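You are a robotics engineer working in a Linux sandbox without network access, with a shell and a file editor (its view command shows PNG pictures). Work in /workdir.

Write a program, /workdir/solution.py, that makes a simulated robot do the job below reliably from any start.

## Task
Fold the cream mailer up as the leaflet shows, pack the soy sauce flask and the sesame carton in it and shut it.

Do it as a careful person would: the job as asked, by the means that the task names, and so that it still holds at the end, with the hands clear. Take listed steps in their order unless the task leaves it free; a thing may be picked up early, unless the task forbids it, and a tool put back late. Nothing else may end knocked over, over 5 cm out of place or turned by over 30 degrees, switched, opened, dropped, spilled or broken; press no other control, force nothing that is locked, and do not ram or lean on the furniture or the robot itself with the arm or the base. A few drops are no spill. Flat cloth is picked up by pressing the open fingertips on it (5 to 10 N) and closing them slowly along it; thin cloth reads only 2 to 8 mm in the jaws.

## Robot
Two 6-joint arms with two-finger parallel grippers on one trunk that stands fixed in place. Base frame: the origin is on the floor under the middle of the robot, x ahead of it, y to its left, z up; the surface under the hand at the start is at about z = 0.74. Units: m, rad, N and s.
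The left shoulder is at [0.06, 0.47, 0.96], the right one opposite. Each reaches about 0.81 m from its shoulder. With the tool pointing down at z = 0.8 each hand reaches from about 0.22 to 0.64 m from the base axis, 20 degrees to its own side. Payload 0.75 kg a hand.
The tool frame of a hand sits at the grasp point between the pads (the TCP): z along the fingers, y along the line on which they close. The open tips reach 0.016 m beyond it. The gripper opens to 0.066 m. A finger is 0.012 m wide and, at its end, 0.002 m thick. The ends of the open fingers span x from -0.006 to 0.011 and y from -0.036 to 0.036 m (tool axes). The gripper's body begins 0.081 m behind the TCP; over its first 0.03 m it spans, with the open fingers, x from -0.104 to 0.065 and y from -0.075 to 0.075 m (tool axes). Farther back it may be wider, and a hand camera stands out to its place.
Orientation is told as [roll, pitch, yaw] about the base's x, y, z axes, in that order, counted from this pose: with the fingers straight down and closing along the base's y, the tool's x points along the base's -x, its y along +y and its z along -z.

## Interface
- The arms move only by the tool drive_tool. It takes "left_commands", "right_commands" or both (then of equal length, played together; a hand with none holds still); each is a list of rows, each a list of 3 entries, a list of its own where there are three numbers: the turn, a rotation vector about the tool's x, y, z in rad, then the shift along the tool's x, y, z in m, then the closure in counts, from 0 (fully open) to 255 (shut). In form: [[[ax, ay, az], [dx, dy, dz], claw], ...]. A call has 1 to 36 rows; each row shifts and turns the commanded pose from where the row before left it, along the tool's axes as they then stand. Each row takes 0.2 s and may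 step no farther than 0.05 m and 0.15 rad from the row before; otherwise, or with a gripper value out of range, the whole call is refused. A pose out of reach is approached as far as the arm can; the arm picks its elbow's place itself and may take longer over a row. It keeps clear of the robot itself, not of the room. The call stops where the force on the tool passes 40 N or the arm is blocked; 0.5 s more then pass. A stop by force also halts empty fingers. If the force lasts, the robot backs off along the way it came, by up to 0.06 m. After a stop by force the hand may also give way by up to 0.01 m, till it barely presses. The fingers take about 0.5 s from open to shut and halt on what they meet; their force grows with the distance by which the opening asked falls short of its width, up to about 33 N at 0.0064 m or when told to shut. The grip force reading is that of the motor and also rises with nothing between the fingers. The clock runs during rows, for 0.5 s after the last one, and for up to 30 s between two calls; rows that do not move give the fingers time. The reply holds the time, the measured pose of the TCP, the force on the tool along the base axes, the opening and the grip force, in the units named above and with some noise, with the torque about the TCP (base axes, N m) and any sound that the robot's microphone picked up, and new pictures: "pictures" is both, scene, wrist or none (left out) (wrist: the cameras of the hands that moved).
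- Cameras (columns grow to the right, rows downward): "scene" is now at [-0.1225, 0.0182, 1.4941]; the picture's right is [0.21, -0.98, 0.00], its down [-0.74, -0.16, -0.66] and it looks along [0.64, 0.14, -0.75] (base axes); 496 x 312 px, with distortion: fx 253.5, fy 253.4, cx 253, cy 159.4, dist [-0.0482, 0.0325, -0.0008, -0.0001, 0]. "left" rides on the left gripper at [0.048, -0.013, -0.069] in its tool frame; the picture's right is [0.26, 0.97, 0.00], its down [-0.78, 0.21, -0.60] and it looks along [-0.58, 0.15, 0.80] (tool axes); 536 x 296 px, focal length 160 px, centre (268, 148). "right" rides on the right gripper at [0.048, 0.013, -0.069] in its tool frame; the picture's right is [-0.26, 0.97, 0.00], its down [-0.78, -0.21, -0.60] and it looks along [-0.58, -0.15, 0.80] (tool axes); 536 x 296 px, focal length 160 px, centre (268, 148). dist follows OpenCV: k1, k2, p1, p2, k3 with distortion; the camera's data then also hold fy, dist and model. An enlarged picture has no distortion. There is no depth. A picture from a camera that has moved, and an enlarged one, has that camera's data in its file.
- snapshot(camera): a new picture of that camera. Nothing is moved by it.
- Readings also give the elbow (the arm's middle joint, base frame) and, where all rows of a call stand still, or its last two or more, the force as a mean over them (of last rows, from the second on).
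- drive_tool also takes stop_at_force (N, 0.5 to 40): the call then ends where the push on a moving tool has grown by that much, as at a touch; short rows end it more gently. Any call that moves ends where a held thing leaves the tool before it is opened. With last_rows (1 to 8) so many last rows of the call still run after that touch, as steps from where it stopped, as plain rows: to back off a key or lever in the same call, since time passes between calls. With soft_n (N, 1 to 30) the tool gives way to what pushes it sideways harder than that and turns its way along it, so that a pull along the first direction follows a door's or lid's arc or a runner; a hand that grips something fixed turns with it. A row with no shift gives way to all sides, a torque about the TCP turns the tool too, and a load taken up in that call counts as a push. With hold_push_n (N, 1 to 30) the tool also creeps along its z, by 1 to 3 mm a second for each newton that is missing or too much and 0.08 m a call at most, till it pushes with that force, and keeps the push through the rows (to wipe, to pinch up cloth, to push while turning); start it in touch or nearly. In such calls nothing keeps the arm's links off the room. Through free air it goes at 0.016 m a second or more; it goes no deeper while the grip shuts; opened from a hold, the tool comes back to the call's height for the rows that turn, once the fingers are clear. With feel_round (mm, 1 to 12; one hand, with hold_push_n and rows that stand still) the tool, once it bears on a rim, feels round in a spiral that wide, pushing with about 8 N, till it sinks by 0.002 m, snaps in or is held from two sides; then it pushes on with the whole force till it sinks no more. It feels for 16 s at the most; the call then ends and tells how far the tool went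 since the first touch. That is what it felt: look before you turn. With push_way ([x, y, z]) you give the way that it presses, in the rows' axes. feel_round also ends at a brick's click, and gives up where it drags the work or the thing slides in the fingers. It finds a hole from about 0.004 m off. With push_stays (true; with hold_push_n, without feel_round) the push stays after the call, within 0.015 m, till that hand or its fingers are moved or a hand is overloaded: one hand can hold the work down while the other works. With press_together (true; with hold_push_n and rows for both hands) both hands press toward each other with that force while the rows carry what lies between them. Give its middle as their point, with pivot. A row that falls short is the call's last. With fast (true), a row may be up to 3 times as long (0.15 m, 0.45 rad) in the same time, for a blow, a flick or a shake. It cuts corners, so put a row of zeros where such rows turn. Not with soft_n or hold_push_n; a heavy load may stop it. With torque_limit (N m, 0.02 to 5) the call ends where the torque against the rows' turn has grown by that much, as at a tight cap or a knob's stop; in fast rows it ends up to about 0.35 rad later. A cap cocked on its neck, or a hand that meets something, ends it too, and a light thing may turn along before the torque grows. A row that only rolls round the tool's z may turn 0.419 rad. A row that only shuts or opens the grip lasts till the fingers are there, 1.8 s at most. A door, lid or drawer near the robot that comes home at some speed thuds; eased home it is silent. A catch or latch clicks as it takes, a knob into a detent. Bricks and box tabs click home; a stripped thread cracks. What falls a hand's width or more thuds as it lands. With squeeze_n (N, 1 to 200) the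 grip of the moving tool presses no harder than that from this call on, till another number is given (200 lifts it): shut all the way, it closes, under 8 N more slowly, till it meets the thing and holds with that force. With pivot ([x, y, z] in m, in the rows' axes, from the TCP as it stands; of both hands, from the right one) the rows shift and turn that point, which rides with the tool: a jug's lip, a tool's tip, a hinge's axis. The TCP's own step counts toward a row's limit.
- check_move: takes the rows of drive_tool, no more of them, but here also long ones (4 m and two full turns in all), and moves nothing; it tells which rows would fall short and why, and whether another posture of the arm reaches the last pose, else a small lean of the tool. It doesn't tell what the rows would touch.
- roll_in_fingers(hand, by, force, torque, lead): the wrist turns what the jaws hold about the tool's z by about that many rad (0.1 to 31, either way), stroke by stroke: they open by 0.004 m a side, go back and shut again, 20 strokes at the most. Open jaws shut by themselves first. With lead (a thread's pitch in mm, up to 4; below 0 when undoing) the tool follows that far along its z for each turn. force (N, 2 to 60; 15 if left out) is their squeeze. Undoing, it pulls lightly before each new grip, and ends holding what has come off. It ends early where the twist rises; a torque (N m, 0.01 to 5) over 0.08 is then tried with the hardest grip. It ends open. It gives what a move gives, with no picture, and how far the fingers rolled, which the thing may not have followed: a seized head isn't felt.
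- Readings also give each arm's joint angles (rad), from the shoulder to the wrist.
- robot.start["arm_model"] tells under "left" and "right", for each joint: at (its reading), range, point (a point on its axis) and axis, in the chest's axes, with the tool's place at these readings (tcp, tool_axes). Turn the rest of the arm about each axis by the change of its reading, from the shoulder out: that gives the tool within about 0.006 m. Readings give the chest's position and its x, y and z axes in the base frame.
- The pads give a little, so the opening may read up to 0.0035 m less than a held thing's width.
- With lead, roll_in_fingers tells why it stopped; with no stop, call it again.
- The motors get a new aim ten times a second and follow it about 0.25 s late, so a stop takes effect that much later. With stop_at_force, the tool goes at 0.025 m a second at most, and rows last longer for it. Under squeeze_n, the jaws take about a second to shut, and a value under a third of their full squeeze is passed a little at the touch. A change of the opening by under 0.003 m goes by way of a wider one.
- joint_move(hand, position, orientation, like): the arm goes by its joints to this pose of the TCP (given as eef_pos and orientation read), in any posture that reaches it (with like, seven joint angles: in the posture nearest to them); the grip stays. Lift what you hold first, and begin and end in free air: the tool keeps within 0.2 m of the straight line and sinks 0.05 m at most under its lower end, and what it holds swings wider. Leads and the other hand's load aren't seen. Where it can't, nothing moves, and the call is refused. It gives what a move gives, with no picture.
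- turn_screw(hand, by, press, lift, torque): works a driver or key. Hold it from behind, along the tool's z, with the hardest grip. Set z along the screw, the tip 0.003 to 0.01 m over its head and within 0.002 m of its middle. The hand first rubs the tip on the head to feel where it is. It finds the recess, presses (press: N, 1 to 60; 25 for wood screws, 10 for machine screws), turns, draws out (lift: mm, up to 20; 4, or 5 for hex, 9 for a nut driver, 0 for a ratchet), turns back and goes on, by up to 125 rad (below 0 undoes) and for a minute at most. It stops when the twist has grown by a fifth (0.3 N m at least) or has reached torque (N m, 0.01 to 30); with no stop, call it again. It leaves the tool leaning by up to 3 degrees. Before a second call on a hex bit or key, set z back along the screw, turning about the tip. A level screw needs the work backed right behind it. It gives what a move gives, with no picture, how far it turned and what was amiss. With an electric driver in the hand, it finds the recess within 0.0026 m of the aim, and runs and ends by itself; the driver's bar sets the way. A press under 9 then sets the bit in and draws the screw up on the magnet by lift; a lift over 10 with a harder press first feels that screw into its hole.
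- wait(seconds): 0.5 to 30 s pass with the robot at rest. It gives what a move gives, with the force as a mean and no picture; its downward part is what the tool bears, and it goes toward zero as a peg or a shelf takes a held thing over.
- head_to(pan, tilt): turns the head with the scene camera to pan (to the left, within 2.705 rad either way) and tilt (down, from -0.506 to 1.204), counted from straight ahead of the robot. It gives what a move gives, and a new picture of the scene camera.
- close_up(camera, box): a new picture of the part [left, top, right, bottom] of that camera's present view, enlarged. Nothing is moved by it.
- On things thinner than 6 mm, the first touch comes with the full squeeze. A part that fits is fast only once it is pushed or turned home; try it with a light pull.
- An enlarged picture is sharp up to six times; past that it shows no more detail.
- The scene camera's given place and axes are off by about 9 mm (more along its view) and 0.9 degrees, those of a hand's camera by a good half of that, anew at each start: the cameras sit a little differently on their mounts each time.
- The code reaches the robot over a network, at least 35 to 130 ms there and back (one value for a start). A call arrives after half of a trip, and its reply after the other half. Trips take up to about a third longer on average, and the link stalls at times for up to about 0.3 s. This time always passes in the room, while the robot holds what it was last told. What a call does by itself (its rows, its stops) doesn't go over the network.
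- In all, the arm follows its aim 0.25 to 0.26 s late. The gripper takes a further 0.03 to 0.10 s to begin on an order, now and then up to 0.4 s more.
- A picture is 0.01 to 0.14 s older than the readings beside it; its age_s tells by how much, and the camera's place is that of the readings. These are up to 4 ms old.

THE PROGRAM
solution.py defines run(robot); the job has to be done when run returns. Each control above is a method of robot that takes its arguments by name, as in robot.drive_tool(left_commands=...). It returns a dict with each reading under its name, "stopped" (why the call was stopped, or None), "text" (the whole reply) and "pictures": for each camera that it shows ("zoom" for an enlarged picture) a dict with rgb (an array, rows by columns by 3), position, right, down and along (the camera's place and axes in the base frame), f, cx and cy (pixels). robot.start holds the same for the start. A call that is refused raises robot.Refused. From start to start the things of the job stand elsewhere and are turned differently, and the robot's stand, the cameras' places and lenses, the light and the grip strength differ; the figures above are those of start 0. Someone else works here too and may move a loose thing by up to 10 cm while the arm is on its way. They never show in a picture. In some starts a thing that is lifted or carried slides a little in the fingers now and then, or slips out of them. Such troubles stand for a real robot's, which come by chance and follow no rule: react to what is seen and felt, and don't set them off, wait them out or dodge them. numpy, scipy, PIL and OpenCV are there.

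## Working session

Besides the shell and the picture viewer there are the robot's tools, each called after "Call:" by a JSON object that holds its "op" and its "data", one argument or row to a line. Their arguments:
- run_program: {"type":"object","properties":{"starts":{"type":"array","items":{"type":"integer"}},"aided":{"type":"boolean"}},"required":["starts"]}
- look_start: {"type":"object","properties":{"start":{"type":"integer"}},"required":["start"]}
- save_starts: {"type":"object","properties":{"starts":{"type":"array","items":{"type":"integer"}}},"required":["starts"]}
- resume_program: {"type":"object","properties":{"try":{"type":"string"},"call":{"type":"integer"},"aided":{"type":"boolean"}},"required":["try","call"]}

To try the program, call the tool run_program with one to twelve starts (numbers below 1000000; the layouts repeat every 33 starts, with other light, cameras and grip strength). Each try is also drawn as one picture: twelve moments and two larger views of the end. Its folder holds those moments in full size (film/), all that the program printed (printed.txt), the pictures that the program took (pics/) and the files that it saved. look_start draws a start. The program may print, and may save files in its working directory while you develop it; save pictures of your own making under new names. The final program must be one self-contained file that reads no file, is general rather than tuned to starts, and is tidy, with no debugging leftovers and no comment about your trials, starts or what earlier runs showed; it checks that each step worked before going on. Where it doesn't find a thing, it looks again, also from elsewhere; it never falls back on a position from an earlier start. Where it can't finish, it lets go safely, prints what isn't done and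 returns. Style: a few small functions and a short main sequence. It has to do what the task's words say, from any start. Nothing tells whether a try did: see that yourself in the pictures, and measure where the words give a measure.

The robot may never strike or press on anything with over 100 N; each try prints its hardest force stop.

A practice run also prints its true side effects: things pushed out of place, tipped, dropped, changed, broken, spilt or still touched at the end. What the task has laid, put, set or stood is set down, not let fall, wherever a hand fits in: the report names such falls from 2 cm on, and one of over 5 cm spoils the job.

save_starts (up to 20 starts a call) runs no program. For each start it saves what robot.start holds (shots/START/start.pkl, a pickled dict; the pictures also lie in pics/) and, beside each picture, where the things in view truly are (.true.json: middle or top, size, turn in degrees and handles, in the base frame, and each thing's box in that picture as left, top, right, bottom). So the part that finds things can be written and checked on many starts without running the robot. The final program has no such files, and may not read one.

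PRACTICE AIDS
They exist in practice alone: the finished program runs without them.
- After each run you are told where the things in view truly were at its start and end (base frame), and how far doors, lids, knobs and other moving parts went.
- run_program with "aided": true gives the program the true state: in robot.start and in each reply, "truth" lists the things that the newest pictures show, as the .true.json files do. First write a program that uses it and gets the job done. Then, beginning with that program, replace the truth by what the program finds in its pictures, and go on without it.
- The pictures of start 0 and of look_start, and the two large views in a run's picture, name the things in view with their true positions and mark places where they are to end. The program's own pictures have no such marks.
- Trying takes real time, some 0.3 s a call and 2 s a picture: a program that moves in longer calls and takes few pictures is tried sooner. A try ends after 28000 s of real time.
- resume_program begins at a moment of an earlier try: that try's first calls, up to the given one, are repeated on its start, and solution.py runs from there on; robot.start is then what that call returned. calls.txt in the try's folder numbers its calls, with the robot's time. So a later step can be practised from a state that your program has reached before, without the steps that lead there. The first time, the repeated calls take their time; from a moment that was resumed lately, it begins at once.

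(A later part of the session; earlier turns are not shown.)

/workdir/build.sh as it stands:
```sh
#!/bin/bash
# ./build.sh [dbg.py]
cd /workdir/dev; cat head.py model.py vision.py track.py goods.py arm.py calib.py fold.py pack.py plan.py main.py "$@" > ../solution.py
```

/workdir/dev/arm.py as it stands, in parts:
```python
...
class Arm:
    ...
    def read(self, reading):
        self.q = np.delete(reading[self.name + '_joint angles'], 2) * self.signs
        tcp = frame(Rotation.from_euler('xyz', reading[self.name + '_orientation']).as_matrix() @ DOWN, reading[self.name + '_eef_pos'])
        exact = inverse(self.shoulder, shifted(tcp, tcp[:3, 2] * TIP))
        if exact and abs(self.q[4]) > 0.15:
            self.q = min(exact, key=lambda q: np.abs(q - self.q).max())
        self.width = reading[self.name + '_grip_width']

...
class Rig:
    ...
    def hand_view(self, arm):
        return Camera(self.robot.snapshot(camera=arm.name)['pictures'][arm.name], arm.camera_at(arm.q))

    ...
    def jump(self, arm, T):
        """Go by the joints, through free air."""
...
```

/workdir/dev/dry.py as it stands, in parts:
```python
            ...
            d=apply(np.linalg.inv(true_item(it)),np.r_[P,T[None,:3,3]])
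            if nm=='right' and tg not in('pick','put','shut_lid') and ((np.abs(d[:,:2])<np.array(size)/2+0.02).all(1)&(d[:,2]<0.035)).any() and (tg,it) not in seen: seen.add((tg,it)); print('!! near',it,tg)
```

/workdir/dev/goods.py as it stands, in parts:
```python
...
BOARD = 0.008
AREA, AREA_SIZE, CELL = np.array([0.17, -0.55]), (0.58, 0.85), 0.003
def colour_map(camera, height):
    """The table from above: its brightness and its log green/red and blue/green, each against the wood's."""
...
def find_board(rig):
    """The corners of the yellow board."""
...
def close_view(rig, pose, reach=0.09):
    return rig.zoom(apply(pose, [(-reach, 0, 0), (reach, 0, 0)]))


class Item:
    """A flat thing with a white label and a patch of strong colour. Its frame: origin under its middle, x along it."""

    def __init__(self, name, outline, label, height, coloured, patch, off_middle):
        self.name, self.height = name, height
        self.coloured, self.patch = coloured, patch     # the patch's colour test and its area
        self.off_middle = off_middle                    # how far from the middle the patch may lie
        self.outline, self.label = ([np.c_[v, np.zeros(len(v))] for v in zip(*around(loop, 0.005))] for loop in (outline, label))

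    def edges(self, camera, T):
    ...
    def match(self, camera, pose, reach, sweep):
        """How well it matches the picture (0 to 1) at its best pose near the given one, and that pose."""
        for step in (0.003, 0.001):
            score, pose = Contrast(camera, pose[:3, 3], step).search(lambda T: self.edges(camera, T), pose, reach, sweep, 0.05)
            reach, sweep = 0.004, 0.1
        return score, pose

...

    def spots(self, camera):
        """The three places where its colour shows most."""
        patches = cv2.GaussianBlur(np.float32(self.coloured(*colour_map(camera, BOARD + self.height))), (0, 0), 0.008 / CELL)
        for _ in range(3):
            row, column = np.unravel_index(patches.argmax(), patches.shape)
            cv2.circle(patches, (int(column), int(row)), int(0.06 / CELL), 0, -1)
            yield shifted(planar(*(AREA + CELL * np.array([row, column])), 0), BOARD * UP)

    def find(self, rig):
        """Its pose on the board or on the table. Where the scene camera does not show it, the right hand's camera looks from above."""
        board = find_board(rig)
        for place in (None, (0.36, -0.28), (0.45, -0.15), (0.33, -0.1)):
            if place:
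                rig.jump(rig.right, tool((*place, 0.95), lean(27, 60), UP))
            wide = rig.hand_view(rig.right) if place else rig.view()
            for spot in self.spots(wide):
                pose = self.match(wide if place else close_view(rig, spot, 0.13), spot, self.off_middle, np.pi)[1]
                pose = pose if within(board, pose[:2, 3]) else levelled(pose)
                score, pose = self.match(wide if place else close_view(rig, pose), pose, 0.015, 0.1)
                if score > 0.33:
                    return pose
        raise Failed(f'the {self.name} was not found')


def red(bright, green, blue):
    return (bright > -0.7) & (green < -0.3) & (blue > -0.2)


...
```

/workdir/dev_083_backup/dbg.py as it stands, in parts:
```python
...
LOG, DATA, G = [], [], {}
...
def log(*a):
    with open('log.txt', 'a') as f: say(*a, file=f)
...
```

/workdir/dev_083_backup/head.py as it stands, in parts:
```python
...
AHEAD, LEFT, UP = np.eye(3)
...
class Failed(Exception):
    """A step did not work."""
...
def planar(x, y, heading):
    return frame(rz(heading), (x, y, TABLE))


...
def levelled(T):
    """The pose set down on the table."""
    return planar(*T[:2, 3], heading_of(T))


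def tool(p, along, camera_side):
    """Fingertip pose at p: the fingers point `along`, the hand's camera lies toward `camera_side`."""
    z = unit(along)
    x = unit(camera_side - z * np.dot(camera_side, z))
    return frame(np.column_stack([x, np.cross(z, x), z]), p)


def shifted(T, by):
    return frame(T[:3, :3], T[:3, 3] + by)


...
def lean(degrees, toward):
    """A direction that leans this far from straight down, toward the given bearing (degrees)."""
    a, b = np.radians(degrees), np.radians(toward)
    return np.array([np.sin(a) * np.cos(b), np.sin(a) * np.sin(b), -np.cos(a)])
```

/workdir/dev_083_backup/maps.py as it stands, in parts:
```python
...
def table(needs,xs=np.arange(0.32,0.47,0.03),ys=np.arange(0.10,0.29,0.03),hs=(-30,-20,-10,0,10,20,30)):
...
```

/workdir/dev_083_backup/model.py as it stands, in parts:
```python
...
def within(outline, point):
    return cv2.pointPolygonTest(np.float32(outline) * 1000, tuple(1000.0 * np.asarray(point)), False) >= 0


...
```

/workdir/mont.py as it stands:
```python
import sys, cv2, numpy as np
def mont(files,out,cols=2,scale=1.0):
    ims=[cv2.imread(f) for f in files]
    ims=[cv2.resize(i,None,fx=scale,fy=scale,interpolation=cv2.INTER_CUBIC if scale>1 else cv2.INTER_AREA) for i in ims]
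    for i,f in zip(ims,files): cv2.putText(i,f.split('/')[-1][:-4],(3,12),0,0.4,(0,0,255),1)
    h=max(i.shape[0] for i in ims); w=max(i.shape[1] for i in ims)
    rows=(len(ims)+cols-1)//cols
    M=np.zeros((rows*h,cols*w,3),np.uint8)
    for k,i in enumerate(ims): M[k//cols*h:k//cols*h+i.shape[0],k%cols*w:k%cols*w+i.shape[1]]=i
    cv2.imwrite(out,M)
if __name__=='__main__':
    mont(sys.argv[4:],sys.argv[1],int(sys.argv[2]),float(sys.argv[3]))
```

```bash
cd /workdir; export OMP_NUM_THREADS=1; sed -i "s/print('!! near',it,tg)/print('!! near',it,tg,'height %.3f'%d[:,2].min())/" dev/dry.py; python3 dev/dry.py 6 20 22 | grep '!!'; grep -B1 near /tmp/d.txt | grep == | cut -c1-110 | head -20; cat dev/pack.py | sed -n 1,75p; cat runs/083_start23/printed.txt; ls runs/083_start23/pics | grep png | tr '\n' ' ' | sed 's/.png//g'
```

```text
!! near soy sauce flask roll height 0.031
!! near soy sauce flask roll height 0.031
!! near soy sauce flask roll height 0.031
== 100 (0.34 0.20 29; 0.28 -0.15 34)  442,227,-16 e0.26 c16  385,238,-19 e0.16 c9  346,120,12 e0.19 c13 least 
== 105 (0.29 0.31 15; 0.34 -0.07 -105)  438,212,-16 e0.27 c17  384,223,-17 e0.18 c12  R c14 least [(0.13, 'put
== 109 (0.37 0.27 8; 0.41 -0.08 -109)  442,227,-16 e0.26 c15  382,243,-19 e0.16 c12  350,117,13 e0.18 c15 leas
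== 118 (0.35 0.29 36; 0.39 -0.10 -166)  444,245,-13 e0.30 c14  381,239,-18 e0.16 c8  R c18 least [(0.13, 'put'
== 119 (0.44 0.24 38; 0.47 -0.12 -171)  458,230,-13 e0.25 c14  393,214,-16 e0.17 c7  395,89,12 e0.19 c13 least
== 156 (0.34 0.24 36; 0.29 -0.07 -27)  463,237,-13 e0.24 c16  387,253,-20 e0.13 c5  357,119,13 e0.16 c-3 least
== 157 (0.33 0.27 -12; 0.36 -0.19 144)  432,190,-14 e0.31 c18  391,199,-15 e0.19 c16  R c35  319,271,-6 e0.17 
== 159 (0.34 0.20 27; 0.32 -0.10 -42)  444,234,-15 e0.26 c18  379,248,-19 e0.15 c10  350,117,12 e0.19 c14 leas
== 167 (0.37 0.22 -23; 0.33 -0.11 -44)  441,223,-14 e0.28 c17  383,235,-18 e0.16 c11  R c24  351,224,-3 e0.12 
== 171 (0.36 0.24 -24; 0.33 -0.12 17)  411,254,-18 e0.31 c15  382,243,-19 e0.16 c11  R c21  347,254,-4 e0.11 c
== 172 (0.36 0.29 -19; 0.35 -0.09 -46)  447,244,-14 e0.26 c15  372,237,-18 e0.15 c8  350,117,13 e0.18 c15  347
== 178 (0.31 0.24 27; 0.35 -0.15 151)  448,206,-14 e0.27 c15  385,227,-17 e0.17 c13  R c16 least [(0.13, 'put'

# ---------------------------------------------------------------- packing

ITEM_GRIP = tool((0.004, 0, 0.008), lean(27, 0), UP)


def seat(level):
    """Where an item is let go: along the box, this high over the table."""
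    return frame(ry(np.radians(-6)) @ rz(np.pi / 2), (0.003, 0, level))


def choose_grip(arm, pose):
    """The grip from either end of an item; the hand leans sideways as far as it must to reach."""
    grips = [(abs(tilt), pose @ frame(rz(end)) @ ITEM_GRIP @ frame(rx(np.radians(tilt))))
             for end in (0, np.pi) for tilt in range(-16, 17, 4)]
    merits = [min(arm.ease(T), arm.ease(shifted(T, 0.09 * UP)), 0.25) - 0.008 * tilt + 0.01 * arm.ease(T) for tilt, T in grips]
    return grips[np.argmax(merits)][1]


def holds_item(arm):
    return 0.044 < arm.width < 0.057


def pick(rig, item):
    arm = rig.right
    park(rig, arm)
    pose = item.find(rig)
    grip = choose_grip(arm, pose)
    rig.jump(arm, shifted(grip, (0.12 if arm.ease(shifted(grip, 0.12 * UP)) > 0.03 else 0.09) * UP))
    rig.move({arm: [at(shifted(grip, 0.04 * UP), OPEN)]})
    require(item.lies_at(rig.hand_view(arm), pose) or item.lies_at(close_view(rig, pose), pose), f'the {item.name} is not where it was')
    rig.move({arm: [shifted(grip, 0.015 * UP), grip]})
    rig.move({arm: PINCH})
    require(holds_item(arm), f'the {item.name} is not in the jaws')
    arm.rest = grip
    rig.move({arm: [shifted(grip, 0.02 * UP), shifted(grip, 0.09 * UP)]})
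    require(holds_item(arm), f'the {item.name} slipped')


def way_in(M, level):
    """The way points from beside the box, over its wall and down to where an item is let go."""
    T = M @ seat(level) @ ITEM_GRIP
    over = shifted(T, M[:3, :3] @ (-0.018, 0, 0.095 - level))
    return [shifted(over, -0.15 * M[:3, 1]), over, shifted(T, (0.055 - level) * UP - 0.003 * M[:3, 0]), T]


def put(rig, box, item, level):
    arm = rig.right
    rig.move({arm: way_in(box.look(), level)[:2]})
    way = way_in(box.look(), level)
    require(holds_item(arm), f'the {item.name} slipped')
    rig.move({arm: way[1:]})
    arm.rest = None
    rig.move({arm: [at(opening=min(arm.width + 0.011, OPEN)), at(), at()]})
    rig.move({arm: way[-2::-1]})


def packed(box, item, level):
    """Whether the item's coloured patch shows inside the box."""
    M = box.look()
    cells = np.argwhere(item.coloured(*colour_map(box.picture(0), level + item.height)))
    points = apply(np.linalg.inv(M), np.c_[AREA + CELL * cells, np.full(len(cells), TABLE)])
    return np.all(np.abs(points[:, :2]) < (0.05, 0.085), 1).sum() * CELL ** 2 > 0.3 * item.patch


def pack(rig, box, stage, item, level, drop):
    """Lay the item in the box at this level; it is let go a little higher."""
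    bring_box(rig, box, stage)
    if not packed(box, item, level):
        pick(rig, item)
        put(rig, box, item, level + drop)
        require(packed(box, item, level), f'the {item.name} is not in the mailer')


# ---------------------------------------------------------------- shutting
pack: the soy sauce flask was not found
000_left 000_right 000_scene 003_scene 004_scene 005_zoom 006_zoom 008_left 010_left 013_left 015_left 018_left 020_left 023_left 025_zoom 026_zoom 029_right 031_right 033_right 036_right 038_right 041_right 043_right 045_zoom 046_scene 047_zoom 052_zoom 055_zoom 063_zoom 075_zoom 076_zoom 078_zoom 086_zoom 097_zoom 098_zoom 103_zoom 106_zoom 109_zoom 114_zoom 119_zoom 122_zoom 124_zoom 127_zoom 138_zoom 139_zoom 141_zoom 144_zoom 148_zoom 163_zoom 166_zoom 168_zoom 170_zoom 175_zoom 180_zoom 195_zoom 196_zoom 197_zoom 198_zoom 200_scene 201_scene 202_zoom 203_zoom 204_zoom 205_zoom 206_zoom 207_zoom 209_right 211_right 214_right 221_zoom 222_zoom 223_zoom 226_scene 227_scene 228_zoom 229_zoom 230_zoom 231_zoom 232_zoom 233_zoom 235_right 237_right 241_right 245_zoom 247_zoom 251_zoom 252_zoom 253_zoom 254_zoom 255_zoom 257_scene 258_scene 259_zoom 260_zoom 263_right 267_zoom 269_zoom 273_zoom 274_zoom 275_zoom 278_zoom 281_zoom 301_zoom 307_zoom 327_zoom 329_zoom 332_zoom 357_zoom 
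```

```bash
cd /workdir; P=runs/083_start23/pics; python3 mont.py /tmp/a.png 3 1.0 $P/201_scene.png $P/202_zoom.png $P/203_zoom.png $P/209_right.png $P/211_right.png $P/214_right.png $P/235_right.png $P/237_right.png $P/241_right.png
```

```text
(no output)
```

View /tmp/a.png

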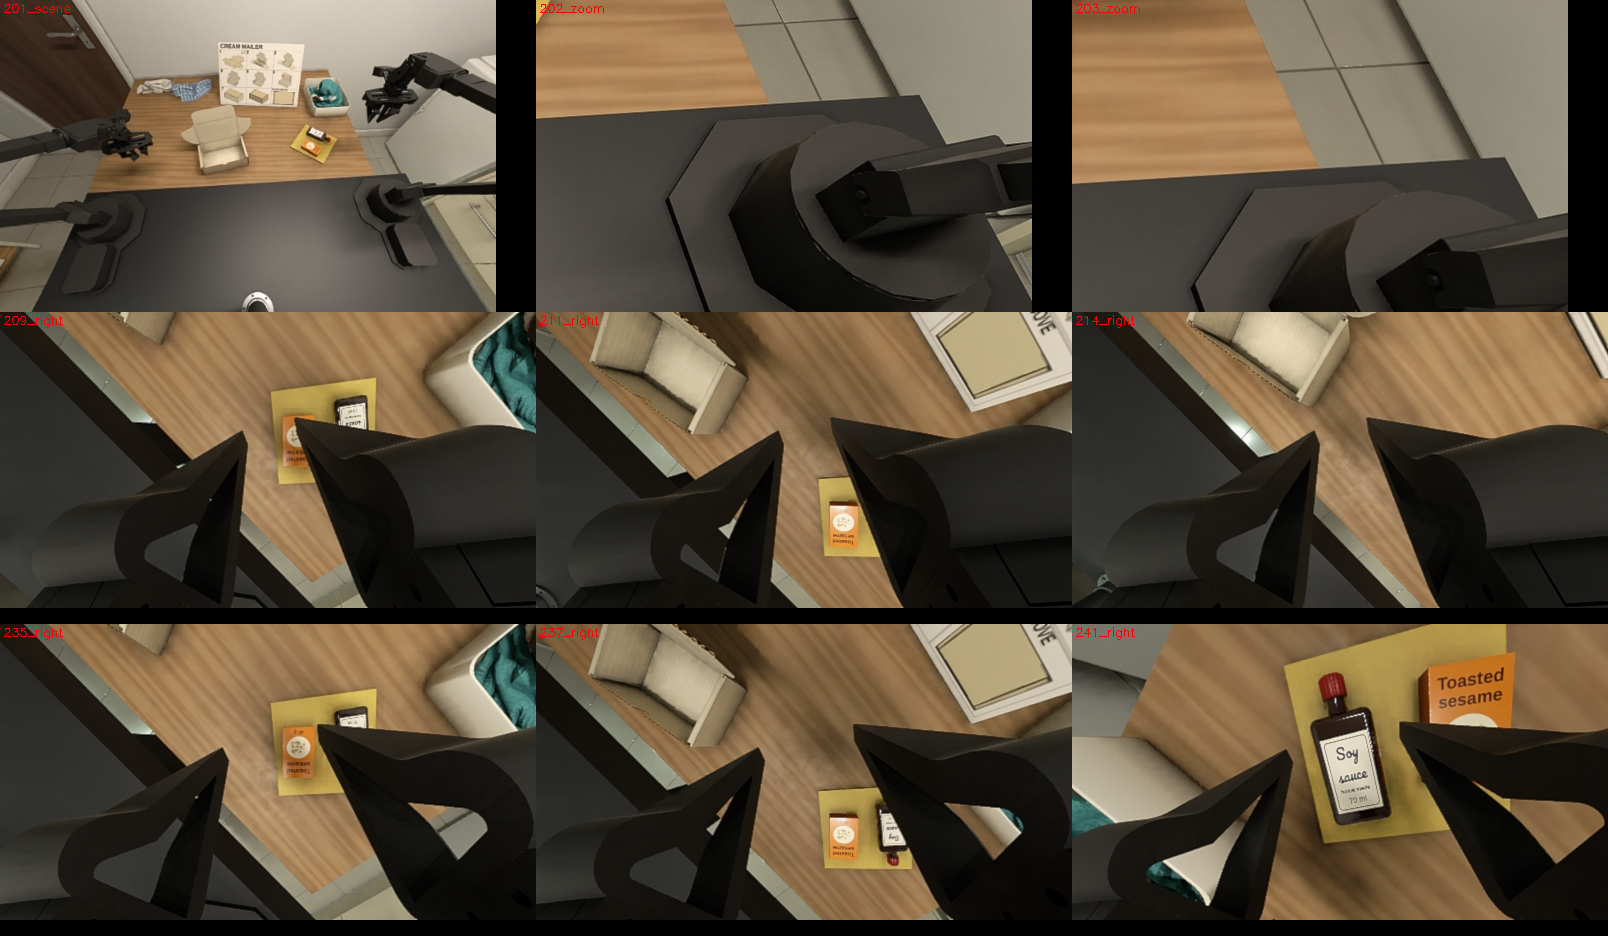

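```bash
cd /workdir; export OMP_NUM_THREADS=1; python3 - <<'E'
s=open('dev/goods.py').read()
old=s[s.index("    def spots(self, camera):"):s.index("def red(")]
new='''    def spots(self, camera):
        """The places, three at most, where its colour shows most."""
        patches = cv2.GaussianBlur(np.float32(self.coloured(*colour_map(camera, BOARD + self.height))), (0, 0), 0.008 / CELL)
        for _ in range(3):
            row, column = np.unravel_index(patches.argmax(), patches.shape)
            if patches.any():
                yield shifted(planar(*(AREA + CELL * np.array([row, column])), 0), BOARD * UP)
            cv2.circle(patches, (int(column), int(row)), int(0.06 / CELL), 0, -1)

    def find(self, rig):
        """Its pose on the board or on the table."""
        board = find_board(rig)
        for camera, near in views_of_goods(rig, board):
            for spot in self.spots(camera):
                pose = self.match(camera if near else close_view(rig, spot, 0.13), spot, self.off_middle, np.pi)[1]
                pose = pose if within(board, pose[:2, 3]) else levelled(pose)
                score, pose = self.match(camera if near else close_view(rig, pose), pose, 0.015, 0.1)
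                if score > 0.33:
                    return pose
        raise Failed(f'the {self.name} was not found')


'''
s=s.replace(old,new)
s=s.replace('''class Item:
''','''def views_of_goods(rig, board):
    """Pictures in which to seek the goods, and whether each is taken from near by: by the scene camera, then by the right hand."""
    middle = planar(*board.mean(0), 0)
    for reach in (0.16, 0.3):
        yield close_view(rig, middle, reach), False
    for place in ((0.36, -0.28), (0.45, -0.15), (0.33, -0.1), (0.42, -0.42)):
        rig.jump(rig.right, tool((*place, 0.95), lean(27, 60), UP))
        yield rig.hand_view(rig.right), True


class Item:
''')
open('dev/goods.py','w').write(s)
s=open('dev/dbg.py').read()
s+='''_fit_errors = fit_errors
def fit_errors(arm, views):
    r = _fit_errors(arm, views); log('  cal', arm.name, r[1].round(1), np.degrees(r[0][:6]).round(1), (1000 * r[0][6:9]).round()); return r
_correct = correct_scene
def correct_scene(*a):
    _correct(*a); G.pop('W', None)
'''
open('dev/dbg.py','w').write(s)
E
./build.sh dbg.py
```

```text
(no output)
```

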